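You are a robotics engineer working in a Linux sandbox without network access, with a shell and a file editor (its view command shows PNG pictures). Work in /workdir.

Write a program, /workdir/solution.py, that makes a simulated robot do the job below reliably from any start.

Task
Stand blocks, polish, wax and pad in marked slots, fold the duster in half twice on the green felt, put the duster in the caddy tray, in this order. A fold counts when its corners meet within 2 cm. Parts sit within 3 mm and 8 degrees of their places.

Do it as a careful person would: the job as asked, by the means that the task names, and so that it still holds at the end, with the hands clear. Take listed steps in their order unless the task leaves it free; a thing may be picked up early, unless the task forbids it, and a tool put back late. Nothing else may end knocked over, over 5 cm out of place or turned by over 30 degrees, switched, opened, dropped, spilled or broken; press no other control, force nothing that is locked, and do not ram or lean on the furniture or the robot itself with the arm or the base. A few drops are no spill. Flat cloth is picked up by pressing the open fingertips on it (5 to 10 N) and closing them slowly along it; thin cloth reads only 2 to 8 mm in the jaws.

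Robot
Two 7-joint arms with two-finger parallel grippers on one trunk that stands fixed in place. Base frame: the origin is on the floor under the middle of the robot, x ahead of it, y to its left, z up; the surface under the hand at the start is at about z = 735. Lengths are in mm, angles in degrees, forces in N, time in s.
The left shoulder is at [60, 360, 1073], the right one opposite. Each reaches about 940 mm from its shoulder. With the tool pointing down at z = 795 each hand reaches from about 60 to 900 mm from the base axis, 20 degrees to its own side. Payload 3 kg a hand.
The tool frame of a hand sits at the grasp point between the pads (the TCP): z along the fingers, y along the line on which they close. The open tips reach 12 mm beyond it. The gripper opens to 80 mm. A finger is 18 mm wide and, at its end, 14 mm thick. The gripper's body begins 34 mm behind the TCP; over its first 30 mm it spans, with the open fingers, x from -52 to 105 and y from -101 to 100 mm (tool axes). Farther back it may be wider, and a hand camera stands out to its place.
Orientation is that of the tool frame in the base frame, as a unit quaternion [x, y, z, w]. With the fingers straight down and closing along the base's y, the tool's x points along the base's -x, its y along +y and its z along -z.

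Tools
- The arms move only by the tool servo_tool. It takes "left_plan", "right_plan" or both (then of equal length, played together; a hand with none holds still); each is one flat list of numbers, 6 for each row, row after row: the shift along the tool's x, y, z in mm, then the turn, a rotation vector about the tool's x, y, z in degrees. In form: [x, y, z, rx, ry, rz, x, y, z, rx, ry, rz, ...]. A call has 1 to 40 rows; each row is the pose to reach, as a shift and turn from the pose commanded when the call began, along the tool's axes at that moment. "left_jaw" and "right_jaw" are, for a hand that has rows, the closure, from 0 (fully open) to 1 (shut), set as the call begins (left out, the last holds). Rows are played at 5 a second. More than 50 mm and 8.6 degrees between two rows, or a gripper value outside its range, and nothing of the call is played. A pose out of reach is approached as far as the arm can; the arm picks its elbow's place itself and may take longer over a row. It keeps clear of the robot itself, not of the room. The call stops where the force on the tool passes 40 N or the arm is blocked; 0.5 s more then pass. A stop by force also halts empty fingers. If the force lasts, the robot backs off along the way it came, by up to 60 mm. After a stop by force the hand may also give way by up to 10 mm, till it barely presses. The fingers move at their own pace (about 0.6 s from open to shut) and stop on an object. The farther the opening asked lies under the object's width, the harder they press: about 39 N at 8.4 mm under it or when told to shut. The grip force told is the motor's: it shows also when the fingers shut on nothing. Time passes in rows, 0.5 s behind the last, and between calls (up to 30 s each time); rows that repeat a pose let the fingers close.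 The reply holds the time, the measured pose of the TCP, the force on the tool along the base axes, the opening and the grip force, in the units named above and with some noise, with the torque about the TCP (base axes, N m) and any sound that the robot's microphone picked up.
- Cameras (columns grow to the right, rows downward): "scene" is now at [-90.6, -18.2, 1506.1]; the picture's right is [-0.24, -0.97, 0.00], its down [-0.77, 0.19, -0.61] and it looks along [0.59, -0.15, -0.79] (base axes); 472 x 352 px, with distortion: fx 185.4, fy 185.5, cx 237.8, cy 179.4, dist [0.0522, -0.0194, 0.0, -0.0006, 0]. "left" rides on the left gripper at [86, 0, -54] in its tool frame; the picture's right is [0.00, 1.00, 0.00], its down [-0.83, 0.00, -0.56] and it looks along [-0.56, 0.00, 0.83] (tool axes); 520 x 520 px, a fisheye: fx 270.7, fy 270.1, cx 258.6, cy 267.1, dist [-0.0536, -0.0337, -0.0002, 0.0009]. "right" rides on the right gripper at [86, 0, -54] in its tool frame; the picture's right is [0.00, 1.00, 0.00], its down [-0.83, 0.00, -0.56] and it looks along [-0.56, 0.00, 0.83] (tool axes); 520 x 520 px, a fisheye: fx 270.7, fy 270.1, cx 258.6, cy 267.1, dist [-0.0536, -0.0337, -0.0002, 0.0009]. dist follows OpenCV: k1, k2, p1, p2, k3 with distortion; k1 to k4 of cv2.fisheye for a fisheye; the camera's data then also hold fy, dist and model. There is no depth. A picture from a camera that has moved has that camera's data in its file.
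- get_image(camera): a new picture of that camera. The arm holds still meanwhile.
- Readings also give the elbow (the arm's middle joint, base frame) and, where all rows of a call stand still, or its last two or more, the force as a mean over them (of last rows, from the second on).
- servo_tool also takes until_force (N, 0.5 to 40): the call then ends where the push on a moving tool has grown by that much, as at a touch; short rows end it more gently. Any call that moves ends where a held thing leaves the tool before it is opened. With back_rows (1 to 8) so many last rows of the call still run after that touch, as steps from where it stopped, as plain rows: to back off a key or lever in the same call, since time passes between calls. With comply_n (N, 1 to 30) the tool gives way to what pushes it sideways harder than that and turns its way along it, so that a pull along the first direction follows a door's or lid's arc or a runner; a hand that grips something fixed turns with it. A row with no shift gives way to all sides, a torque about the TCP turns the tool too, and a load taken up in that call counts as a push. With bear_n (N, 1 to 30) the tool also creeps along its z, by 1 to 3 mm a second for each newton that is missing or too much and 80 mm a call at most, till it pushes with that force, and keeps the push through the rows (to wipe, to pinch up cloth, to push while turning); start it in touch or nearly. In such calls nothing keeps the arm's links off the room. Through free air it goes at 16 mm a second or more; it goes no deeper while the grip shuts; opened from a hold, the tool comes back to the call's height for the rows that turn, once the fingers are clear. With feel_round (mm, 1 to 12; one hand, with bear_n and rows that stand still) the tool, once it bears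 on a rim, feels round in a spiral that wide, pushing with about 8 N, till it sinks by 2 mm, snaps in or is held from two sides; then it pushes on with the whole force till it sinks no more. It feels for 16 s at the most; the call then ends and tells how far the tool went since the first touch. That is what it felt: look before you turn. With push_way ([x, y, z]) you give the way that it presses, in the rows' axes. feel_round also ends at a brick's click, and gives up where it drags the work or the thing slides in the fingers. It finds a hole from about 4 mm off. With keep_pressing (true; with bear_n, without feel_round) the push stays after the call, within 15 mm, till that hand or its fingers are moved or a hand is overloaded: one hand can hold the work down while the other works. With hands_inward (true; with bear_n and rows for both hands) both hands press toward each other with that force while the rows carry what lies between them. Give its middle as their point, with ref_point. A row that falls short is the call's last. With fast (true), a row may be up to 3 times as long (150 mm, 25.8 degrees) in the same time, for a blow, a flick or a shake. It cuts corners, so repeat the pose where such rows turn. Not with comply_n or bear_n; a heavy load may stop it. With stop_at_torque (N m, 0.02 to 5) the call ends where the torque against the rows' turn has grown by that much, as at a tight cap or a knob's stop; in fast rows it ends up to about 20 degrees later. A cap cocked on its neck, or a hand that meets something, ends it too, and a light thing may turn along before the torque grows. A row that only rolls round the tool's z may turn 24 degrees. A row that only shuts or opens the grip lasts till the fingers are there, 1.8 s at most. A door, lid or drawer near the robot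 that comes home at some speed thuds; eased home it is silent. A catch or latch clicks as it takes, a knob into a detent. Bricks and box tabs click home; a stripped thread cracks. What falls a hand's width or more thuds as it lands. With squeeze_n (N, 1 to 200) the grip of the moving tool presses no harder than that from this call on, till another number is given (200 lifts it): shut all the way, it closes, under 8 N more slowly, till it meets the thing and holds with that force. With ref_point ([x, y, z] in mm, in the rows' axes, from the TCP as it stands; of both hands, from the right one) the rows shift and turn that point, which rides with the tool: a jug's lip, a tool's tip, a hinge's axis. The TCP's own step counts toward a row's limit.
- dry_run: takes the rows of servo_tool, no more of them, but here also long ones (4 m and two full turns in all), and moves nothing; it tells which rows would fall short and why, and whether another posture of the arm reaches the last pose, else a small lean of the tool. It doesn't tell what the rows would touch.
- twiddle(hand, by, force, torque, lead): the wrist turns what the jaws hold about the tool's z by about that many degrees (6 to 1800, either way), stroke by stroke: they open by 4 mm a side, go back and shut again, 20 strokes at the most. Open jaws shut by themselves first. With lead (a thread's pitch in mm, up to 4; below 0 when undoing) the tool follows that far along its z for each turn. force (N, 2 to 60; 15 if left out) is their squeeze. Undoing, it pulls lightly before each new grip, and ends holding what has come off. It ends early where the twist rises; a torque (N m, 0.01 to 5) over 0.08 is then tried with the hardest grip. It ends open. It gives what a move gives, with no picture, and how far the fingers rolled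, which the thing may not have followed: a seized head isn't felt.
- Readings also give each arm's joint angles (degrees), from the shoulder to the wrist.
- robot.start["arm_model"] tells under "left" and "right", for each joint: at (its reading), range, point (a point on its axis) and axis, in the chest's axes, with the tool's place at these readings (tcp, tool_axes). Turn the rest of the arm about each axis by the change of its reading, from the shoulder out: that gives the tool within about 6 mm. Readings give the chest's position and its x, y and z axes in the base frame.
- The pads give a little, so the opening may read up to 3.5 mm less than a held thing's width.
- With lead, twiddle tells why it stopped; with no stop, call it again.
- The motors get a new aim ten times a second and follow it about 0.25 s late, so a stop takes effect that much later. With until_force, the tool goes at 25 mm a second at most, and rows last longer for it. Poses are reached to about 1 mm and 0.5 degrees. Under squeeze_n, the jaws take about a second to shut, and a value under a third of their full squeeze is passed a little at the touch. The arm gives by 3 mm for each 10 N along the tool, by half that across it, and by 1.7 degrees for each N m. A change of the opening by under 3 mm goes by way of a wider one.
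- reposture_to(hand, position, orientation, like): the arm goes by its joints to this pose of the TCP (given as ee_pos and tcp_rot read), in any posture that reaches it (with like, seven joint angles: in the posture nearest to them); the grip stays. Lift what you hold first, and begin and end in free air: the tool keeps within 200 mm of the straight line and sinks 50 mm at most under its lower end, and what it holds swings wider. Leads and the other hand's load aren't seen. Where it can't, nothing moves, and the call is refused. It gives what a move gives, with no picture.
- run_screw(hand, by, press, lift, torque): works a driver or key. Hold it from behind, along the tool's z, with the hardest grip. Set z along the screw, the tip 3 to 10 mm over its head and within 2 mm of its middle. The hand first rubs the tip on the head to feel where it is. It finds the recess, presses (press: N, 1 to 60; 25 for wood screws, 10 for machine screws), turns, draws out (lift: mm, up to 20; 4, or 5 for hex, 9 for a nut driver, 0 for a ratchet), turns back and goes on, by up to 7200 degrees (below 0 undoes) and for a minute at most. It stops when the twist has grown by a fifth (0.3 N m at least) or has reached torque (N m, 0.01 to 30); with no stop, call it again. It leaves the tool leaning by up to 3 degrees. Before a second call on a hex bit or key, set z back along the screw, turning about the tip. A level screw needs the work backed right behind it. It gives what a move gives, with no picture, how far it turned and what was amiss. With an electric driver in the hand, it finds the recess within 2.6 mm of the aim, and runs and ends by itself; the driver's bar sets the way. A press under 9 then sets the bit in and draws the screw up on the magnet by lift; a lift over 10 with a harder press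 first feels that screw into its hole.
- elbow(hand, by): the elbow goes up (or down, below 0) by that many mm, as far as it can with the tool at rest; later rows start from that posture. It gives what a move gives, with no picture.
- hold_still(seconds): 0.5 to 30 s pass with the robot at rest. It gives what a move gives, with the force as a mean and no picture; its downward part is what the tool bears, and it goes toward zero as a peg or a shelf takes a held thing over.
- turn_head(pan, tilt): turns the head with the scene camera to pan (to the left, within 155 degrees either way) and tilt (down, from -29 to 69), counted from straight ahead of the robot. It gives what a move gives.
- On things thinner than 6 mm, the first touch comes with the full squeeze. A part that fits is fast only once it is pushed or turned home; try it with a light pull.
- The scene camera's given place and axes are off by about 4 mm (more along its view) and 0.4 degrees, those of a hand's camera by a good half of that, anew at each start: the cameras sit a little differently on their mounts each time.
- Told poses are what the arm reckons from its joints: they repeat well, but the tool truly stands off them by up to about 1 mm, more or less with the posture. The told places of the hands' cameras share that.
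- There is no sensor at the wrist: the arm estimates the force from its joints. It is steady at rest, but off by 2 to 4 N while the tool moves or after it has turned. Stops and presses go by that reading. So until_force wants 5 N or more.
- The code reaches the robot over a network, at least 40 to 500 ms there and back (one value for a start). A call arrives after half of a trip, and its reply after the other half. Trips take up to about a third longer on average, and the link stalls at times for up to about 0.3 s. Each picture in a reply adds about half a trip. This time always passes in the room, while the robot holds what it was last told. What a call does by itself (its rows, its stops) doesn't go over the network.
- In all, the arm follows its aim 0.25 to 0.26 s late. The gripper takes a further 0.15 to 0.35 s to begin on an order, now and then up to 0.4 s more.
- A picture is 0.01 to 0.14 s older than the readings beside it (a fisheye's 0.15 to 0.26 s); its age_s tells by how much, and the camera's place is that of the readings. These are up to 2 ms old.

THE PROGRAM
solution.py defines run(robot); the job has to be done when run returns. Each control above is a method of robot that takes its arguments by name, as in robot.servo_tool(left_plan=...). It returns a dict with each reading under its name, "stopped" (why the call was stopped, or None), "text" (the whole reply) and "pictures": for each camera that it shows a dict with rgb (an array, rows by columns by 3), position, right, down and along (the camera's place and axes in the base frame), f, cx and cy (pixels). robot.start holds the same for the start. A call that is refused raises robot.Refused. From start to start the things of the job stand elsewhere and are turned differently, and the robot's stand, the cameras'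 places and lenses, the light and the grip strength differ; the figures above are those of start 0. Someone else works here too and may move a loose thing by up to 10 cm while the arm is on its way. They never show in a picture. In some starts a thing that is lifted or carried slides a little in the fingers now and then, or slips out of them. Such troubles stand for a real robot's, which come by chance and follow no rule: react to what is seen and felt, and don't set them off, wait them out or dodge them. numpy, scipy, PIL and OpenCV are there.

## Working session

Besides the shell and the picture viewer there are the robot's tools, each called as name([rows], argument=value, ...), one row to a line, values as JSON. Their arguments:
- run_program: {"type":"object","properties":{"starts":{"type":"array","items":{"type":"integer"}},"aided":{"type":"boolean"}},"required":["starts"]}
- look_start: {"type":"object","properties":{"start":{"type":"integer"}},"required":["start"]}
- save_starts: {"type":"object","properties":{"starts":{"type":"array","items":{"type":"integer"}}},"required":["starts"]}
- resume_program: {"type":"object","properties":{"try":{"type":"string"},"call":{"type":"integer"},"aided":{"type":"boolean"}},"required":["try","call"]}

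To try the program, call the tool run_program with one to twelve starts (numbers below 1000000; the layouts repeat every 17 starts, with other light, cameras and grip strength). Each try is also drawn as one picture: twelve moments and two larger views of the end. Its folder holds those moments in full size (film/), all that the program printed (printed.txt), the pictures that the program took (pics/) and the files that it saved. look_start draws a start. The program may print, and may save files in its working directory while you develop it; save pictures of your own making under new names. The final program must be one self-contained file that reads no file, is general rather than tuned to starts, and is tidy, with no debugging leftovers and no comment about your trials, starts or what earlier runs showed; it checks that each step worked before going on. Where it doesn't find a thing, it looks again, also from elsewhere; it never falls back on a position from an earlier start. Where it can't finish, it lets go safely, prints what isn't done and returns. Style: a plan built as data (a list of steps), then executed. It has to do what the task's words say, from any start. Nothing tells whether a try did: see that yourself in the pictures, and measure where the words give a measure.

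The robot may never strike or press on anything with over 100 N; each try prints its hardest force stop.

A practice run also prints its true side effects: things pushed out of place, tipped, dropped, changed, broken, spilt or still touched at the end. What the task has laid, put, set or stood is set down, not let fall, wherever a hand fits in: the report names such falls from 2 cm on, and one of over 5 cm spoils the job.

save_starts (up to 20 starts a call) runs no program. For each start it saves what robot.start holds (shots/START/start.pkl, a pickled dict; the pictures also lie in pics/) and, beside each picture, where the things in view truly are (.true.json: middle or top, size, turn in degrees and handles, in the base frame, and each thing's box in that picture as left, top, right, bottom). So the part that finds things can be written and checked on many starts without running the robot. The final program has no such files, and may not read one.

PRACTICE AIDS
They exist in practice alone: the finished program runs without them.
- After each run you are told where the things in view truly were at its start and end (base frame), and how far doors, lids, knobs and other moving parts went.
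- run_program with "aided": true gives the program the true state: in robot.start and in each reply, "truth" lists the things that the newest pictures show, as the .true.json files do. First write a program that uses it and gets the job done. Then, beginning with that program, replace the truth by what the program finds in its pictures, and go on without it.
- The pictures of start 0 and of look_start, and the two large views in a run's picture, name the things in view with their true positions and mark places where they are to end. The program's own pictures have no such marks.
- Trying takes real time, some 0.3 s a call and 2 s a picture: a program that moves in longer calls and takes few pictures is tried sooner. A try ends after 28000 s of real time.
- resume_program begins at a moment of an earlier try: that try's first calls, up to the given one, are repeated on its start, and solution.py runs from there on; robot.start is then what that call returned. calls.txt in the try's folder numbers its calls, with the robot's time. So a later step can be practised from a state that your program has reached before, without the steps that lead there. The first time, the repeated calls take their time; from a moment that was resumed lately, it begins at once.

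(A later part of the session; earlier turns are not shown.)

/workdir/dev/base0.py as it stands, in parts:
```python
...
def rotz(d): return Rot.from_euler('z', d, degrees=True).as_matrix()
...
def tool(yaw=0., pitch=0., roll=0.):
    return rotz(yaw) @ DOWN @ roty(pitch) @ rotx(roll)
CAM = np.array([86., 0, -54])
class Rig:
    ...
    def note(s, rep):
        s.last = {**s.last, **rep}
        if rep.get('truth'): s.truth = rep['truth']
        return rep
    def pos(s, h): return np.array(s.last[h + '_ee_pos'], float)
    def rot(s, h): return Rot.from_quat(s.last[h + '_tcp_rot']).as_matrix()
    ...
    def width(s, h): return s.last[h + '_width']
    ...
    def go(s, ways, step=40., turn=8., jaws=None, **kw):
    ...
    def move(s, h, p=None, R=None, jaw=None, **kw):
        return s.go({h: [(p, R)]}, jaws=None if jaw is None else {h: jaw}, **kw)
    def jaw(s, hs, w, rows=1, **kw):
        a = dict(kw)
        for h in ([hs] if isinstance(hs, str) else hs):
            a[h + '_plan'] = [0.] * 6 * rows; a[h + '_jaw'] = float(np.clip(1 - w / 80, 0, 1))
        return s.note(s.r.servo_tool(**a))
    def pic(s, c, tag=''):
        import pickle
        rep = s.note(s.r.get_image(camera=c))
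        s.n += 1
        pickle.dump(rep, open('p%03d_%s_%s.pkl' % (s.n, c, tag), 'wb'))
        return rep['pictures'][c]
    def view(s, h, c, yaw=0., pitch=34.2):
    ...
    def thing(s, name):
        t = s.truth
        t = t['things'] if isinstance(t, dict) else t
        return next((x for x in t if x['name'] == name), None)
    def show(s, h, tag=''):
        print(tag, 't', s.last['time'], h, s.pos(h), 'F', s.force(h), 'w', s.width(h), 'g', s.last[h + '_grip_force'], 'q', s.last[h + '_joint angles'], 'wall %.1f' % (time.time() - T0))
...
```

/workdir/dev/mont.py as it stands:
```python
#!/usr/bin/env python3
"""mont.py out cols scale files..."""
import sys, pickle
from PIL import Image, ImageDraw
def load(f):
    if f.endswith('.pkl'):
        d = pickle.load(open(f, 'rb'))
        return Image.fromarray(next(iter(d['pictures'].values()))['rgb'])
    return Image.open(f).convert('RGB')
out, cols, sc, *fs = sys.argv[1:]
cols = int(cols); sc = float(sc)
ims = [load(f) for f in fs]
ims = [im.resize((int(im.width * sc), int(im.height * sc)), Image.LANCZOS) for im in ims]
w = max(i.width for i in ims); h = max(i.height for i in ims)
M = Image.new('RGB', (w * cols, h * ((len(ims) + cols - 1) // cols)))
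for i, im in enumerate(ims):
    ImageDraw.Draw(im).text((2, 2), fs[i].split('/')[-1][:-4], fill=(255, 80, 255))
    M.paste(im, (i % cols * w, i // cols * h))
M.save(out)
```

View /tmp/a.png

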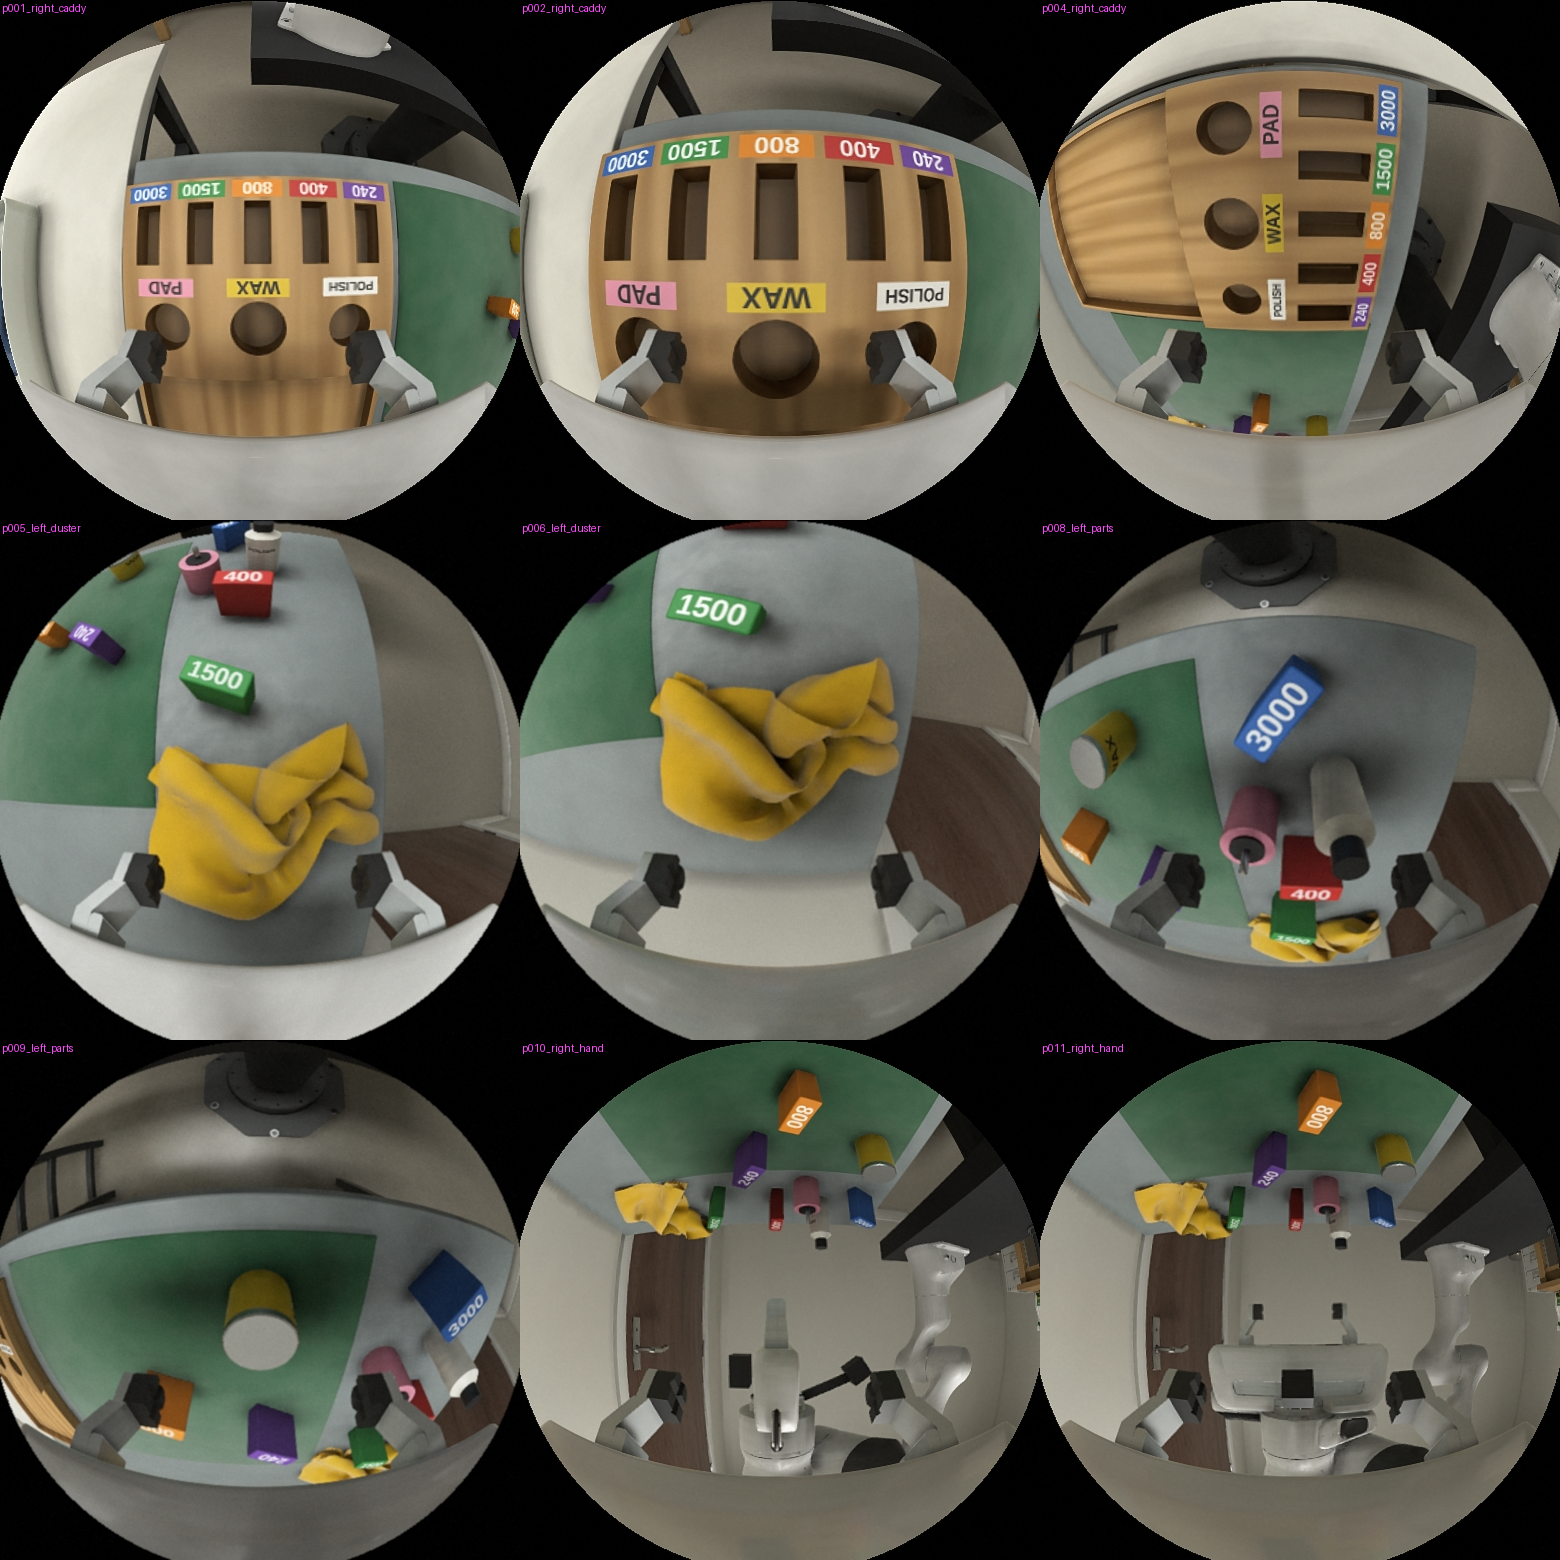

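View /workdir/runs/003_start0/film.png

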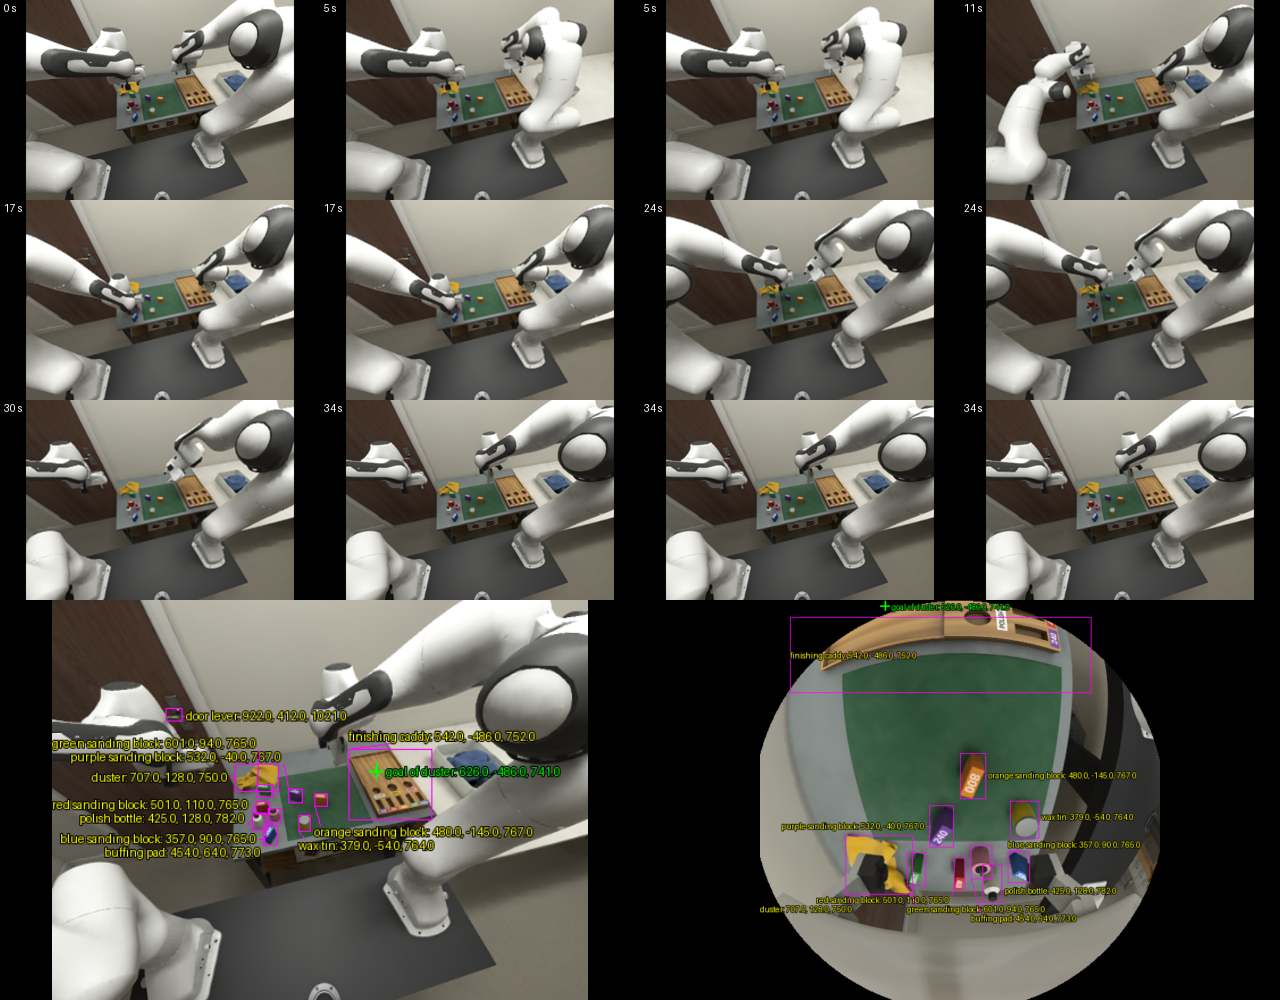

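```bash
cd /workdir/dev; cat > vis.py <<'EOF'
import numpy as np, cv2, pickle
def load(f):
    d = pickle.load(open(f, 'rb')); return next(iter(d['pictures'].values())), d
def project(pic, P):
    P = np.asarray(P, float)
    d = (P - pic['position']) @ np.array([pic['right'], pic['down'], pic['along']]).T
    k = pic['dist']
    r = np.hypot(d[..., 0], d[..., 1]) + 1e-9
    if pic['model'] == 'fisheye':
        t = np.arctan2(r, d[..., 2]); t = np.minimum(t, 1.3)
        s = t * (1 + k[0] * t**2 + k[1] * t**4 + k[2] * t**6 + k[3] * t**8) / r
        x, y = d[..., 0] * s, d[..., 1] * s
    else:
        a, b = d[..., 0] / d[..., 2], d[..., 1] / d[..., 2]; q = a * a + b * b
        s = 1 + k[0] * q + k[1] * q * q + k[4] * q**3
        x = a * s + 2 * k[2] * a * b + k[3] * (q + 2 * a * a); y = b * s + k[2] * (q + 2 * b * b) + 2 * k[3] * a * b
    return np.stack([pic['f'] * x + pic['cx'], pic['fy'] * y + pic['cy']], -1)
def rect(pic, o, u, v, ur, vr, res, grid=None):
    U, V = np.meshgrid(np.arange(*ur, res), np.arange(*vr, res))
    P = np.array(o, float) + U[..., None] * np.array(u, float) + V[..., None] * np.array(v, float)
    uv = project(pic, P).astype(np.float32)
    im = cv2.remap(pic['rgb'], uv[..., 0], uv[..., 1], cv2.INTER_CUBIC)
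    if grid:
        ov = im.copy()
        for a in range(int(np.ceil(ur[0] / grid) * grid), int(ur[1]), grid):
            c = int(round((a - ur[0]) / res)); cv2.line(ov, (c, 0), (c, im.shape[0]), (0, 255, 255), 1)
        for a in range(int(np.ceil(vr[0] / grid) * grid), int(vr[1]), grid):
            c = int(round((a - vr[0]) / res)); cv2.line(ov, (0, c), (im.shape[1], c), (0, 255, 255), 1)
        im = cv2.addWeighted(im, .75, ov, .25, 0)
        for a in range(int(np.ceil(ur[0] / grid) * grid), int(ur[1]), grid):
            cv2.putText(im, str(a), (int((a - ur[0]) / res), 10), 0, .35, (255, 0, 0))
        for a in range(int(np.ceil(vr[0] / grid) * grid), int(vr[1]), grid):
            cv2.putText(im, str(a), (0, int((a - vr[0]) / res)), 0, .35, (255, 0, 0))
    return im
def save(f, im): cv2.imwrite(f, np.ascontiguousarray(im[..., ::-1]) if im.ndim == 3 else im)
def tile(ims, cols):
    ims = [i if i.ndim == 3 else np.dstack([i] * 3) for i in ims]
    h = max(i.shape[0] for i in ims); w = max(i.shape[1] for i in ims)
    M = np.zeros((h * ((len(ims) + cols - 1) // cols), w * cols, 3), np.uint8)
    for k, i in enumerate(ims): M[k // cols * h:k // cols * h + i.shape[0], k % cols * w:k % cols * w + i.shape[1]] = i
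    return M
EOF
python3 -c "
from vis import *
R='../runs/003_start0/'
a=rect(load(R+'p010_right_hand.pkl')[0],(501,0,950.4),(-1,0,0),(0,0,-1),(-120,120),(-200,30),0.4,20)
b=rect(load(R+'p011_right_hand.pkl')[0],(499.5,0,949.6),(-1,0,0),(0,0,-1),(-120,120),(-200,30),0.4,20)
c=rect(load(R+'p001_right_caddy.pkl')[0],(542,-486,769),(0,1,0),(1,0,0),(-124,124),(-210,-10),0.4,20)
d=rect(load(R+'p004_right_caddy.pkl')[0],(542,-486,769),(0,1,0),(1,0,0),(-124,124),(-210,-10),0.4,20)
save('/tmp/a.png',tile([a,b,c,d],2))
"
cat > e2.py <<'EOF'
def pinch(g, h, p, yaw, w=40., z0=736.):
    R = tool(yaw)
    g.move(h, (p[0], p[1], 860), R, jaw=w)
    g.pic(h, 'pre')
    g.move(h, (p[0], p[1], z0 + 30), R)
    r = g.move(h, (p[0], p[1], z0), R, step=3, until_force=6); g.show(h, 'touch')
    g.pic(h, 'touch')
    r = g.jaw(h, 0, rows=8, bear_n=6); print(r['text'].split('\n')[0:1], r['stopped']); g.show(h, 'shut')
    g.pic(h, 'shut')
def run(robot):
    g = Rig(robot)
    c = g.thing('duster')['own_corners']
    pinch(g, 'left', np.array(c[1]) + (-3, -12, 0), 0)
    for z in (800, 900, 1050, 1200):
        r = g.move('left', (c[1][0] - (z - 800) * .3, c[1][1] - (z - 800) * .2, z), step=20); g.show('left'); g.pic('right'); print(g.thing('duster'))
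    g.move('left', (520, 0, 1230), step=20); g.show('left'); g.pic('scene'); print(g.thing('duster'))
    g.move('right', (520, -250, 1000), tool(90, -55)); g.show('right'); g.pic('right'); g.pic('left'); print(g.thing('duster'))
EOF
cat base0.py e2.py > ../solution.py
```

```text
(no output)
```

View /tmp/a.png

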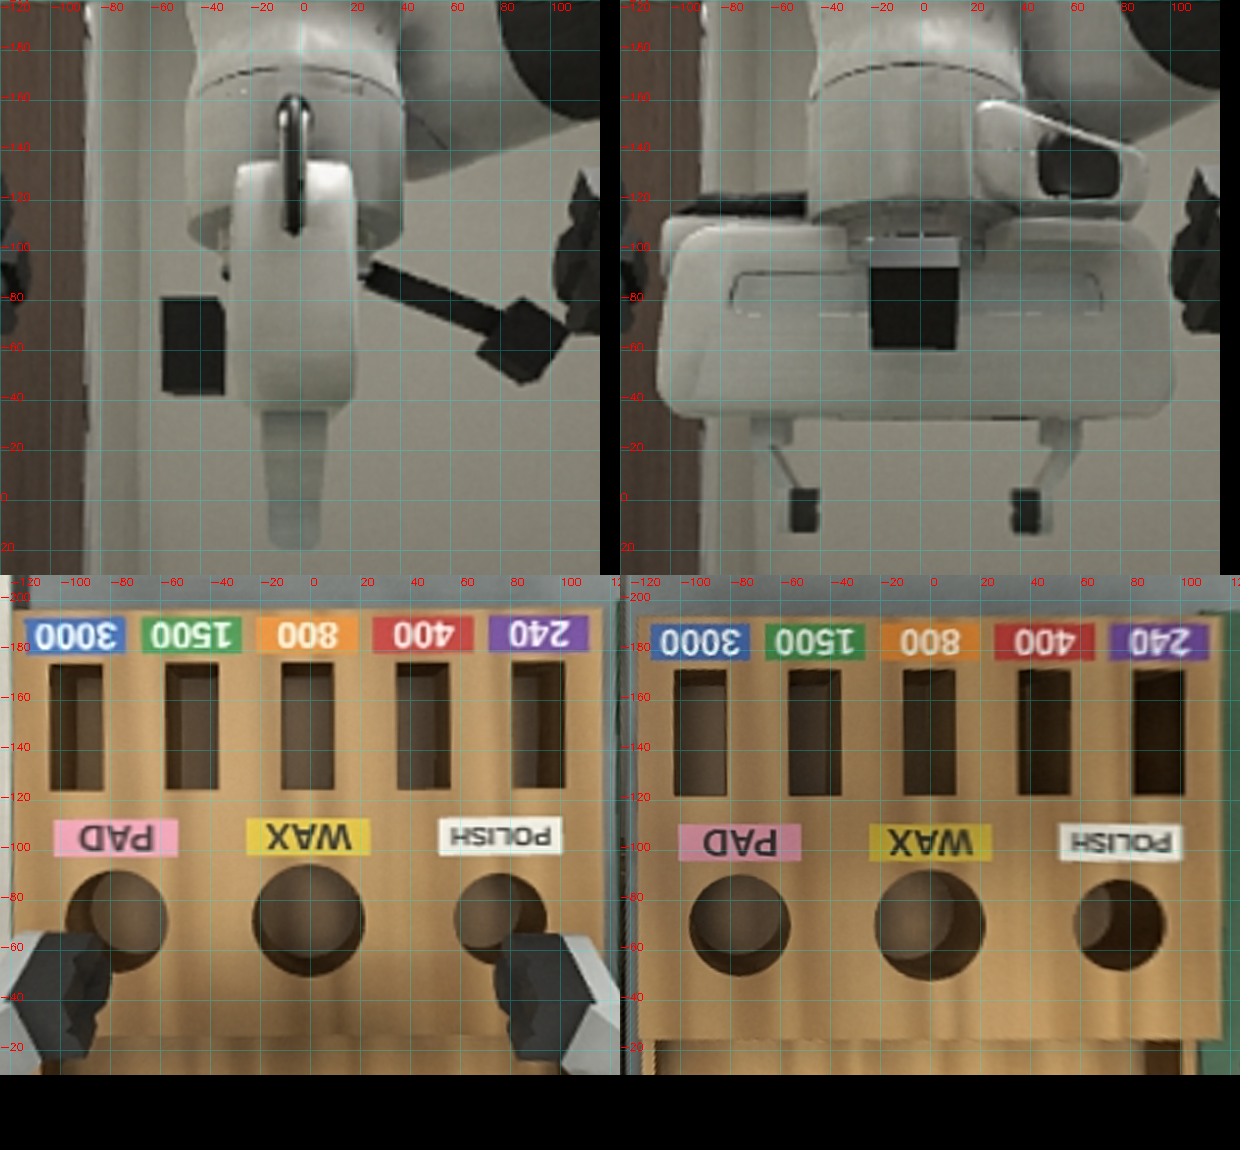

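run_program(starts=[10], aided=true)

```text
start 10: the program ran to its end; ended at 24 s after 20 calls; force stops 1, the hardest at 40 N; side effects: duster is still touched; picture: runs/004_start10/film.png
truly, at the start (base frame, mm): purple sanding block middle [474.0, 218.0, 765.0], turned -129.0 degrees; red sanding block middle [305.0, 164.0, 765.0], turned 21.0 degrees; orange sanding block middle [409.0, 230.0, 765.0], turned -162.0 degrees; green sanding block middle [359.0, 227.0, 765.0], turned 18.0 degrees; blue sanding block middle [398.0, 36.0, 767.0], turned -60.0 degrees; polish bottle middle [376.0, 149.0, 782.0], turned 29.0 degrees; wax tin middle [452.0, 148.0, 762.0], turned 79.0 degrees; buffing pad middle [557.0, -80.0, 775.0], turned 86.0 degrees; duster middle [687.0, 145.0, 752.0], its own corners [[641.0, 222.0, 737.0], [730.0, 231.0, 743.0], [677.0, 57.0, 736.0], [599.0, 133.0, 736.0]], 25% lying open; green felt top [464.0, -106.0, 737.0], turned 90.0 degrees; caddy tray top [576.0, -436.0, 741.0], turned -90.0 degrees; finishing caddy middle [492.0, -436.0, 752.0], turned -90.0 degrees
truly, at the end (base frame, mm): purple sanding block middle [474.0, 218.0, 765.0], turned -129.0 degrees; red sanding block middle [305.0, 164.0, 765.0], turned 21.0 degrees; orange sanding block middle [409.0, 230.0, 765.0], turned -162.0 degrees; green sanding block middle [359.0, 227.0, 765.0], turned 18.0 degrees; blue sanding block middle [398.0, 36.0, 767.0], turned -60.0 degrees; polish bottle middle [376.0, 149.0, 782.0], turned 29.0 degrees; wax tin middle [452.0, 148.0, 762.0], turned 79.0 degrees; buffing pad middle [557.0, -80.0, 775.0], turned 86.0 degrees; duster middle [500.0, 1.0, 1047.0], its own corners [[506.0, 9.0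, 974.0], [516.0, 7.0, 1234.0], [513.0, -2.0, 984.0], [471.0, -41.0, 865.0]], 16% lying open; green felt top [464.0, -106.0, 737.0], turned 90.0 degrees; caddy tray top [576.0, -436.0, 741.0], turned -90.0 degrees; finishing caddy middle [492.0, -436.0, 752.0], turned -90.0 degrees
729.7 230.5 800.1] F [ 0.2 -0.4  0.5] w 2.0 g 7.5 q [7.5, 44.2, 3.8, 94.8, -3.9, 41.0, 13.3] wall 16.1
{'name': 'duster', 'centre': [690.0, 152.0, 755.0], 'corners': [[599.0, 133.0, 736.0], [704.0, 25.0, 749.0], [762.0, 127.0, 747.0], [680.0, 258.0, 755.0]], 'top_z': 818.0, 'own_corners': [[636.0, 226.0, 737.0], [722.0, 231.0, 806.0], [673.0, 51.0, 736.0], [599.0, 133.0, 736.0]], 'lies_open': 0.26}
 t 11.2 left [699.9 210.4 899.3] F [-0.3 -0.5  0.8] w 2.0 g 7.8 q [8.8, 30.3, 4.8, 102.3, -3.2, 47.5, 15.3] wall 23.1
{'name': 'duster', 'centre': [674.0, 161.0, 780.0], 'corners': [[598.0, 233.0, 744.0], [670.0, 57.0, 738.0], [728.0, 57.0, 745.0], [673.0, 274.0, 757.0]], 'top_z': 917.0, 'own_corners': [[615.0, 233.0, 736.0], [692.0, 210.0, 906.0], [672.0, 71.0, 736.0], [599.0, 133.0, 736.0]], 'lies_open': 0.26}
 t 14.0 left [ 654.6  180.9 1050.8] F [0.7 0.  1.2] w 2.0 g 8.2 q [10.6, 13.5, 6.6, 103.9, -1.7, 62.5, 18.0] wall 30.1
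{'name': 'duster', 'centre': [630.0, 173.0, 874.0], 'corners': [[564.0, 125.0, 736.0], [700.0, 143.0, 798.0], [701.0, 180.0, 811.0], [589.0, 253.0, 785.0]], 'top_z': 1068.0, 'own_corners': [[646.0, 176.0, 799.0], [647.0, 181.0, 1057.0], [646.0, 169.0, 810.0], [590.0, 114.0, 736.0]], 'lies_open': 0.14}
 t 16.6 left [ 610.   151.  1199.7] F [ 0.1 -0.5  0.3] w 2.0 g 7.9 q [12.7, 4.7, 8.5, 93.8, -0.7, 81.4, 21.4] wall 36.0
{'name': 'duster', 'centre': [585.0, 144.0, 1019.0], 'corners': [[539.0, 224.0, 928.0], [551.0, 76.0, 868.0], [660.0, 108.0, 947.0], [576.0, 226.0, 937.0]], 'top_z': 1216.0, 'own_corners': [[595.0, 153.0, 946.0], [602.0, 151.0, 1206.0], [598.0, 142.0, 956.0], [551.0, 101.0, 838.0]], 'lies_open': 0.16}
 t 19.4 left [ 523.9    6.7 1228. ] F [ 1.  -0.2  2.2] w 2.0 g 7.0 q [21.7, 4.4, 16.4, 90.2, -1.3, 85.5, 38.3] wall 42.6
{'name': 'duster', 'centre': [498.0, 7.0, 1047.0], 'corners': [[424.0, 53.0, 939.0], [499.0, -46.0, 908.0], [585.0, 3.0, 985.0], [451.0, 88.0, 964.0]], 'top_z': 1244.0, 'own_corners': [[510.0, 10.0, 974.0], [516.0, 7.0, 1234.0], [521.0, 4.0, 985.0], [466.0, -18.0, 863.0]], 'lies_open': 0.16}
 t 23.0 right [ 519.6 -249.8 1000.7] F [-2.5  4.  -0.3] w 80.1 g 0.1 q [30.8, -2.1, -34.3, 138.7, 61.5, 66.7, -132.3] wall 48.9
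{'name': 'duster', 'centre': [500.0, 0.0, 1047.0], 'corners': [[453.0, 78.0, 956.0], [471.0, -69.0, 896.0], [578.0, -33.0, 976.0], [489.0, 82.0, 966.0]], 'top_z': 1244.0, 'own_corners': [[506.0, 9.0, 974.0], [516.0, 7.0, 1234.0], [513.0, -3.0, 984.0], [471.0, -44.0, 865.0]], 'lies_open': 0.16}
```

```bash
cd /workdir/runs/004_start10; cut -c1-400 printed.txt | head -8;  ../../dev/mont.py /tmp/a.png 3 1 p00[1237]*.pkl p009*.pkl p010*.pkl
```

```text
  stopped: stopped in row 9 (left hand): the force on the tool changed by as much as was asked; the commanded pose now lies on the row's line, as far along as the tool got
touch t 6.0 left [726.6 218.4 747.5] F [ 1.3 -0.5  1.5] w 40.0 g 0.1 q [8.8, 50.4, 3.5, 92.6, -4.5, 36.9, 14.7] wall 7.6
['time: 7.4'] stopped in row 1 (left hand): the force on the tool passed its limit at 40 N (the readings are from after the stop); the commanded pose is now the measured one
shut t 7.4 left [726.7 219.4 747.6] F [ 0.9 -0.4  1.7] w 19.9 g 0.1 q [8.7, 50.4, 3.5, 92.6, -4.4, 37.0, 14.6] wall 11.2
 t 9.0 left [729.7 230.5 800.1] F [ 0.2 -0.4  0.5] w 2.0 g 7.5 q [7.5, 44.2, 3.8, 94.8, -3.9, 41.0, 13.3] wall 16.1
{'name': 'duster', 'centre': [690.0, 152.0, 755.0], 'corners': [[599.0, 133.0, 736.0], [704.0, 25.0, 749.0], [762.0, 127.0, 747.0], [680.0, 258.0, 755.0]], 'top_z': 818.0, 'own_corners': [[636.0, 226.0, 737.0], [722.0, 231.0, 806.0], [673.0, 51.0, 736.0], [599.0, 133.0, 736.0]], 'lies_open': 0.26}
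 t 11.2 left [699.9 210.4 899.3] F [-0.3 -0.5  0.8] w 2.0 g 7.8 q [8.8, 30.3, 4.8, 102.3, -3.2, 47.5, 15.3] wall 23.1
{'name': 'duster', 'centre': [674.0, 161.0, 780.0], 'corners': [[598.0, 233.0, 744.0], [670.0, 57.0, 738.0], [728.0, 57.0, 745.0], [673.0, 274.0, 757.0]], 'top_z': 917.0, 'own_corners': [[615.0, 233.0, 736.0], [692.0, 210.0, 906.0], [672.0, 71.0, 736.0], [599.0, 133.0, 736.0]], 'lies_open': 0.26}
```

View /tmp/a.png

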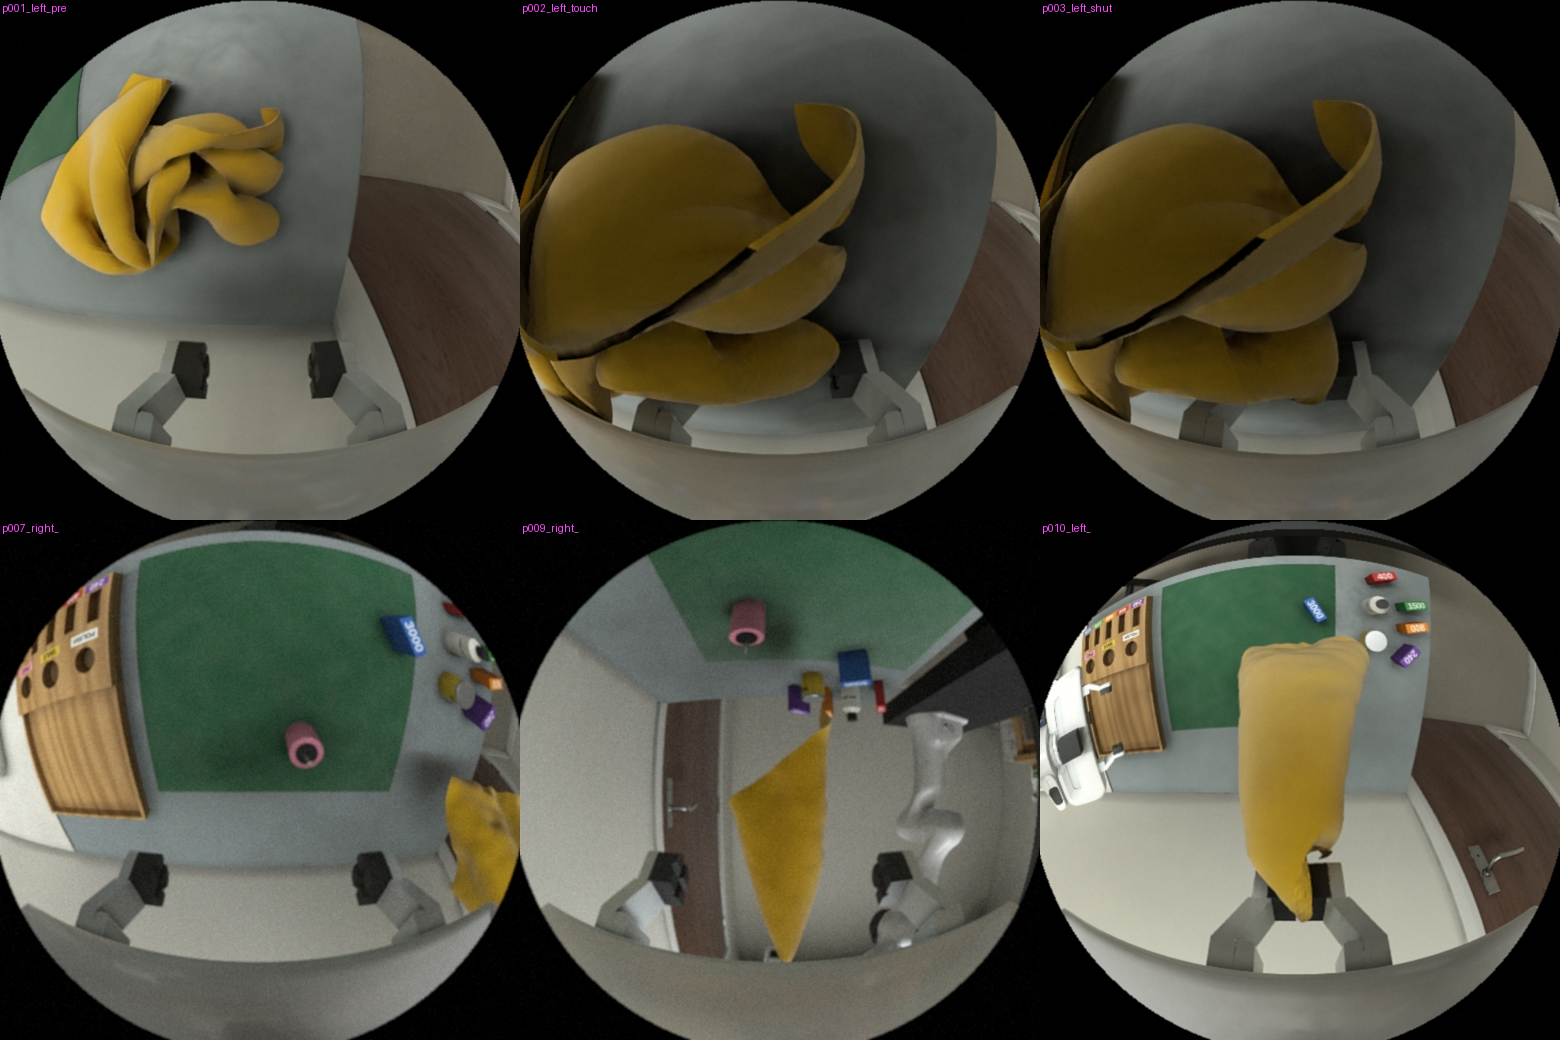

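```bash
cd /workdir
cd dev; cat > e3.py <<'EOF'
SH = {'left': np.array([60., 360]), 'right': np.array([60., -360])}
NAMES = ['purple sanding block', 'red sanding block', 'orange sanding block', 'green sanding block', 'blue sanding block', 'polish bottle', 'wax tin', 'buffing pad']
SL = dict(zip(NAMES, [(-150, 96), (-150, 48), (-150, 0), (-150, -48), (-150, -96), (-72, 80), (-72, 0), (-72, -80)]))
GZ = {'polish bottle': 63, 'wax tin': 46, 'buffing pad': 46}
def az(h, p): d = np.array(p[:2]) - SH[h]; return np.degrees(np.arctan2(d[1], d[0]))
def outline(t):
    c = np.array(t['centre'][:2])
    if 'block' in t['name']:
        P = np.array([(a, b) for a in (-10, 10) for b in np.linspace(-25, 25, 11)])
        return P @ rotz(t['yaw'])[:2, :2].T + c
    a = np.linspace(0, 6.28, 24); return c + t['size'][0] / 2 * np.c_[np.cos(a), np.sin(a)]
def boxd(P, x0, x1, y): return np.hypot(np.maximum(0, np.maximum(x0 - P[:, 0], P[:, 0] - x1)), np.maximum(0, abs(P[:, 1]) - y)).min()
def yawof(R): return np.degrees(np.arctan2(-R[0, 1], R[1, 1]))
def run(robot):
    g = Rig(robot); T = {}
    def upd():
        for t in g.truth: T[t['name']] = t
    def fly(h, p, yaw, pitch=0, jaw=None):
        a = az(h, g.pos(h)) + (45 if h == 'right' else -45)
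        y0 = (yawof(g.rot(h)) - a + 180) % 360 - 180 + a
        p = np.array(p, float)
        g.go({h: [((g.pos(h) + p) / 2, tool((y0 + yaw) / 2, pitch / 2)), (p, tool(yaw, pitch)), (None, None)]}, jaws=None if jaw is None else {h: jaw}, step=45, turn=8.4)
    def view(h, c, yaw, pitch, tag):
        fly(h, np.array(c) - tool(yaw, pitch) @ CAM, yaw, pitch); g.pic(h, tag); upd()
    upd(); f = np.array(T['green felt']['top']); c = np.array(T['finishing caddy']['centre'])
    view('left', f + (-130, 300, 300), 0, 15, 'survey')
    view('left', f + (30, 230, 300), 0, 15, 'survey')
    fly('left', (330, 520, 1000), 0)
    view('right', f + (-60, 20, 300), 0, 15, 'survey')
    view('right', c + (-150, 0, 200), 0, 20, 'cal')
    view('right', c + (-90, 80, 170), -80, 0, 'cal')
    view('right', c + (-90, -80, 170), 90, 0, 'cal')
    for n in NAMES:
        t = T[n]; p = np.array(t['centre']); blk = 'block' in n; k = n.split()[0]
        if np.linalg.norm(p[:2] - SH['right']) > 785: print(k, 'far'); continue
        w = t['size'][0] + 16
        best = []
        for y in ([t['yaw'] + 90 + 180 * i for i in range(-2, 3)] if blk else range(-60, 240, 10)):
            if not -110 < y - az('right', p) < 200: continue
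            cl = 12
            for o in NAMES:
                if o == n: continue
                A = tool(y)[:2, :2]
                cl = min(cl, boxd((outline(T[o]) - p[:2]) @ A, -11, 11, w / 2 + 18))
                if o == 'polish bottle':
                    Q = (np.array([T[o]['centre'][:2]]) - p[:2]) @ A
                    cl = min(cl, boxd(Q, -22, 22, 101) - 12, boxd(Q, -52, 108, 17) - 12)
            best.append((cl - abs(y - 40) * .01, y))
        cl, y = max(best)
        if cl < 1: print(k, 'tight'); continue
        gz = GZ.get(n, 50); z0 = t['foot_top_z'][0]
        fly('right', (p[0], p[1], 870), y, jaw=w); g.pic('right', 'hover_' + k); upd()
        if np.linalg.norm(np.array(T[n]['centre']) - p) > 2: print(k, 'MOVED', p, T[n]['centre']); continue
        g.go({'right': [((p[0], p[1], z0 + gz), tool(y)), (None, None)]}, step=20); g.pic('right', 'low_' + k); upd()
        if np.linalg.norm(np.array(T[n]['centre']) - p) > 2: print(k, 'MOVED low', p, T[n]['centre'])
        g.jaw('right', 0); g.show('right', k + ' shut')
        g.move('right', (p[0], p[1], 845 + gz))
        s = c[:2] + SL[n]; y = 0 if blk else 90
        fly('right', (*s, 845 + gz), y)
        if g.width('right') < 10:
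            g.pic('right', 'lost_' + k); upd(); print(k, 'LOST', T[n]); g.show('right'); continue
        for i in range(3):
            g.go({'right': [((*s, 769 + gz + 12), tool(y)), (None, None)]}); print('   err', (g.pos('right') - (*s, 769 + gz + 12)).round(1), Rot.from_matrix(g.rot('right') @ tool(y).T).as_rotvec(degrees=True).round(1))
        g.pic('right', 'held_' + k); upd(); print('   true', T[n]['centre'], T[n]['yaw'], T[n]['tilt'], 'slot', s)
        r = g.move('right', (*s, 739 + gz), tool(y), step=4, until_force=8); g.show('right', k + ' in')
        if g.pos('right')[2] > 746 + gz:
            r = g.note(robot.servo_tool(right_plan=[0.] * 30, bear_n=8, feel_round=4)); print(r['stopped'], [l for l in r['text'].split('\n') if 'fe' in l]); g.show('right', k + ' felt')
            r = g.move('right', (*g.pos('right')[:2], 739 + gz), None, step=4, until_force=8); g.show('right', k + ' in')
        g.jaw('right', t['size'][0] + 9)
        g.move('right', (*g.pos('right')[:2], 880)); g.pic('right', 'done_' + k); upd(); print('   end', T[n]['centre'], T[n]['yaw'], T[n]['tilt'])
    print(' ' * 3000)
EOF
cat base0.py e3.py > ../solution.py
```

```text
(no output)
```

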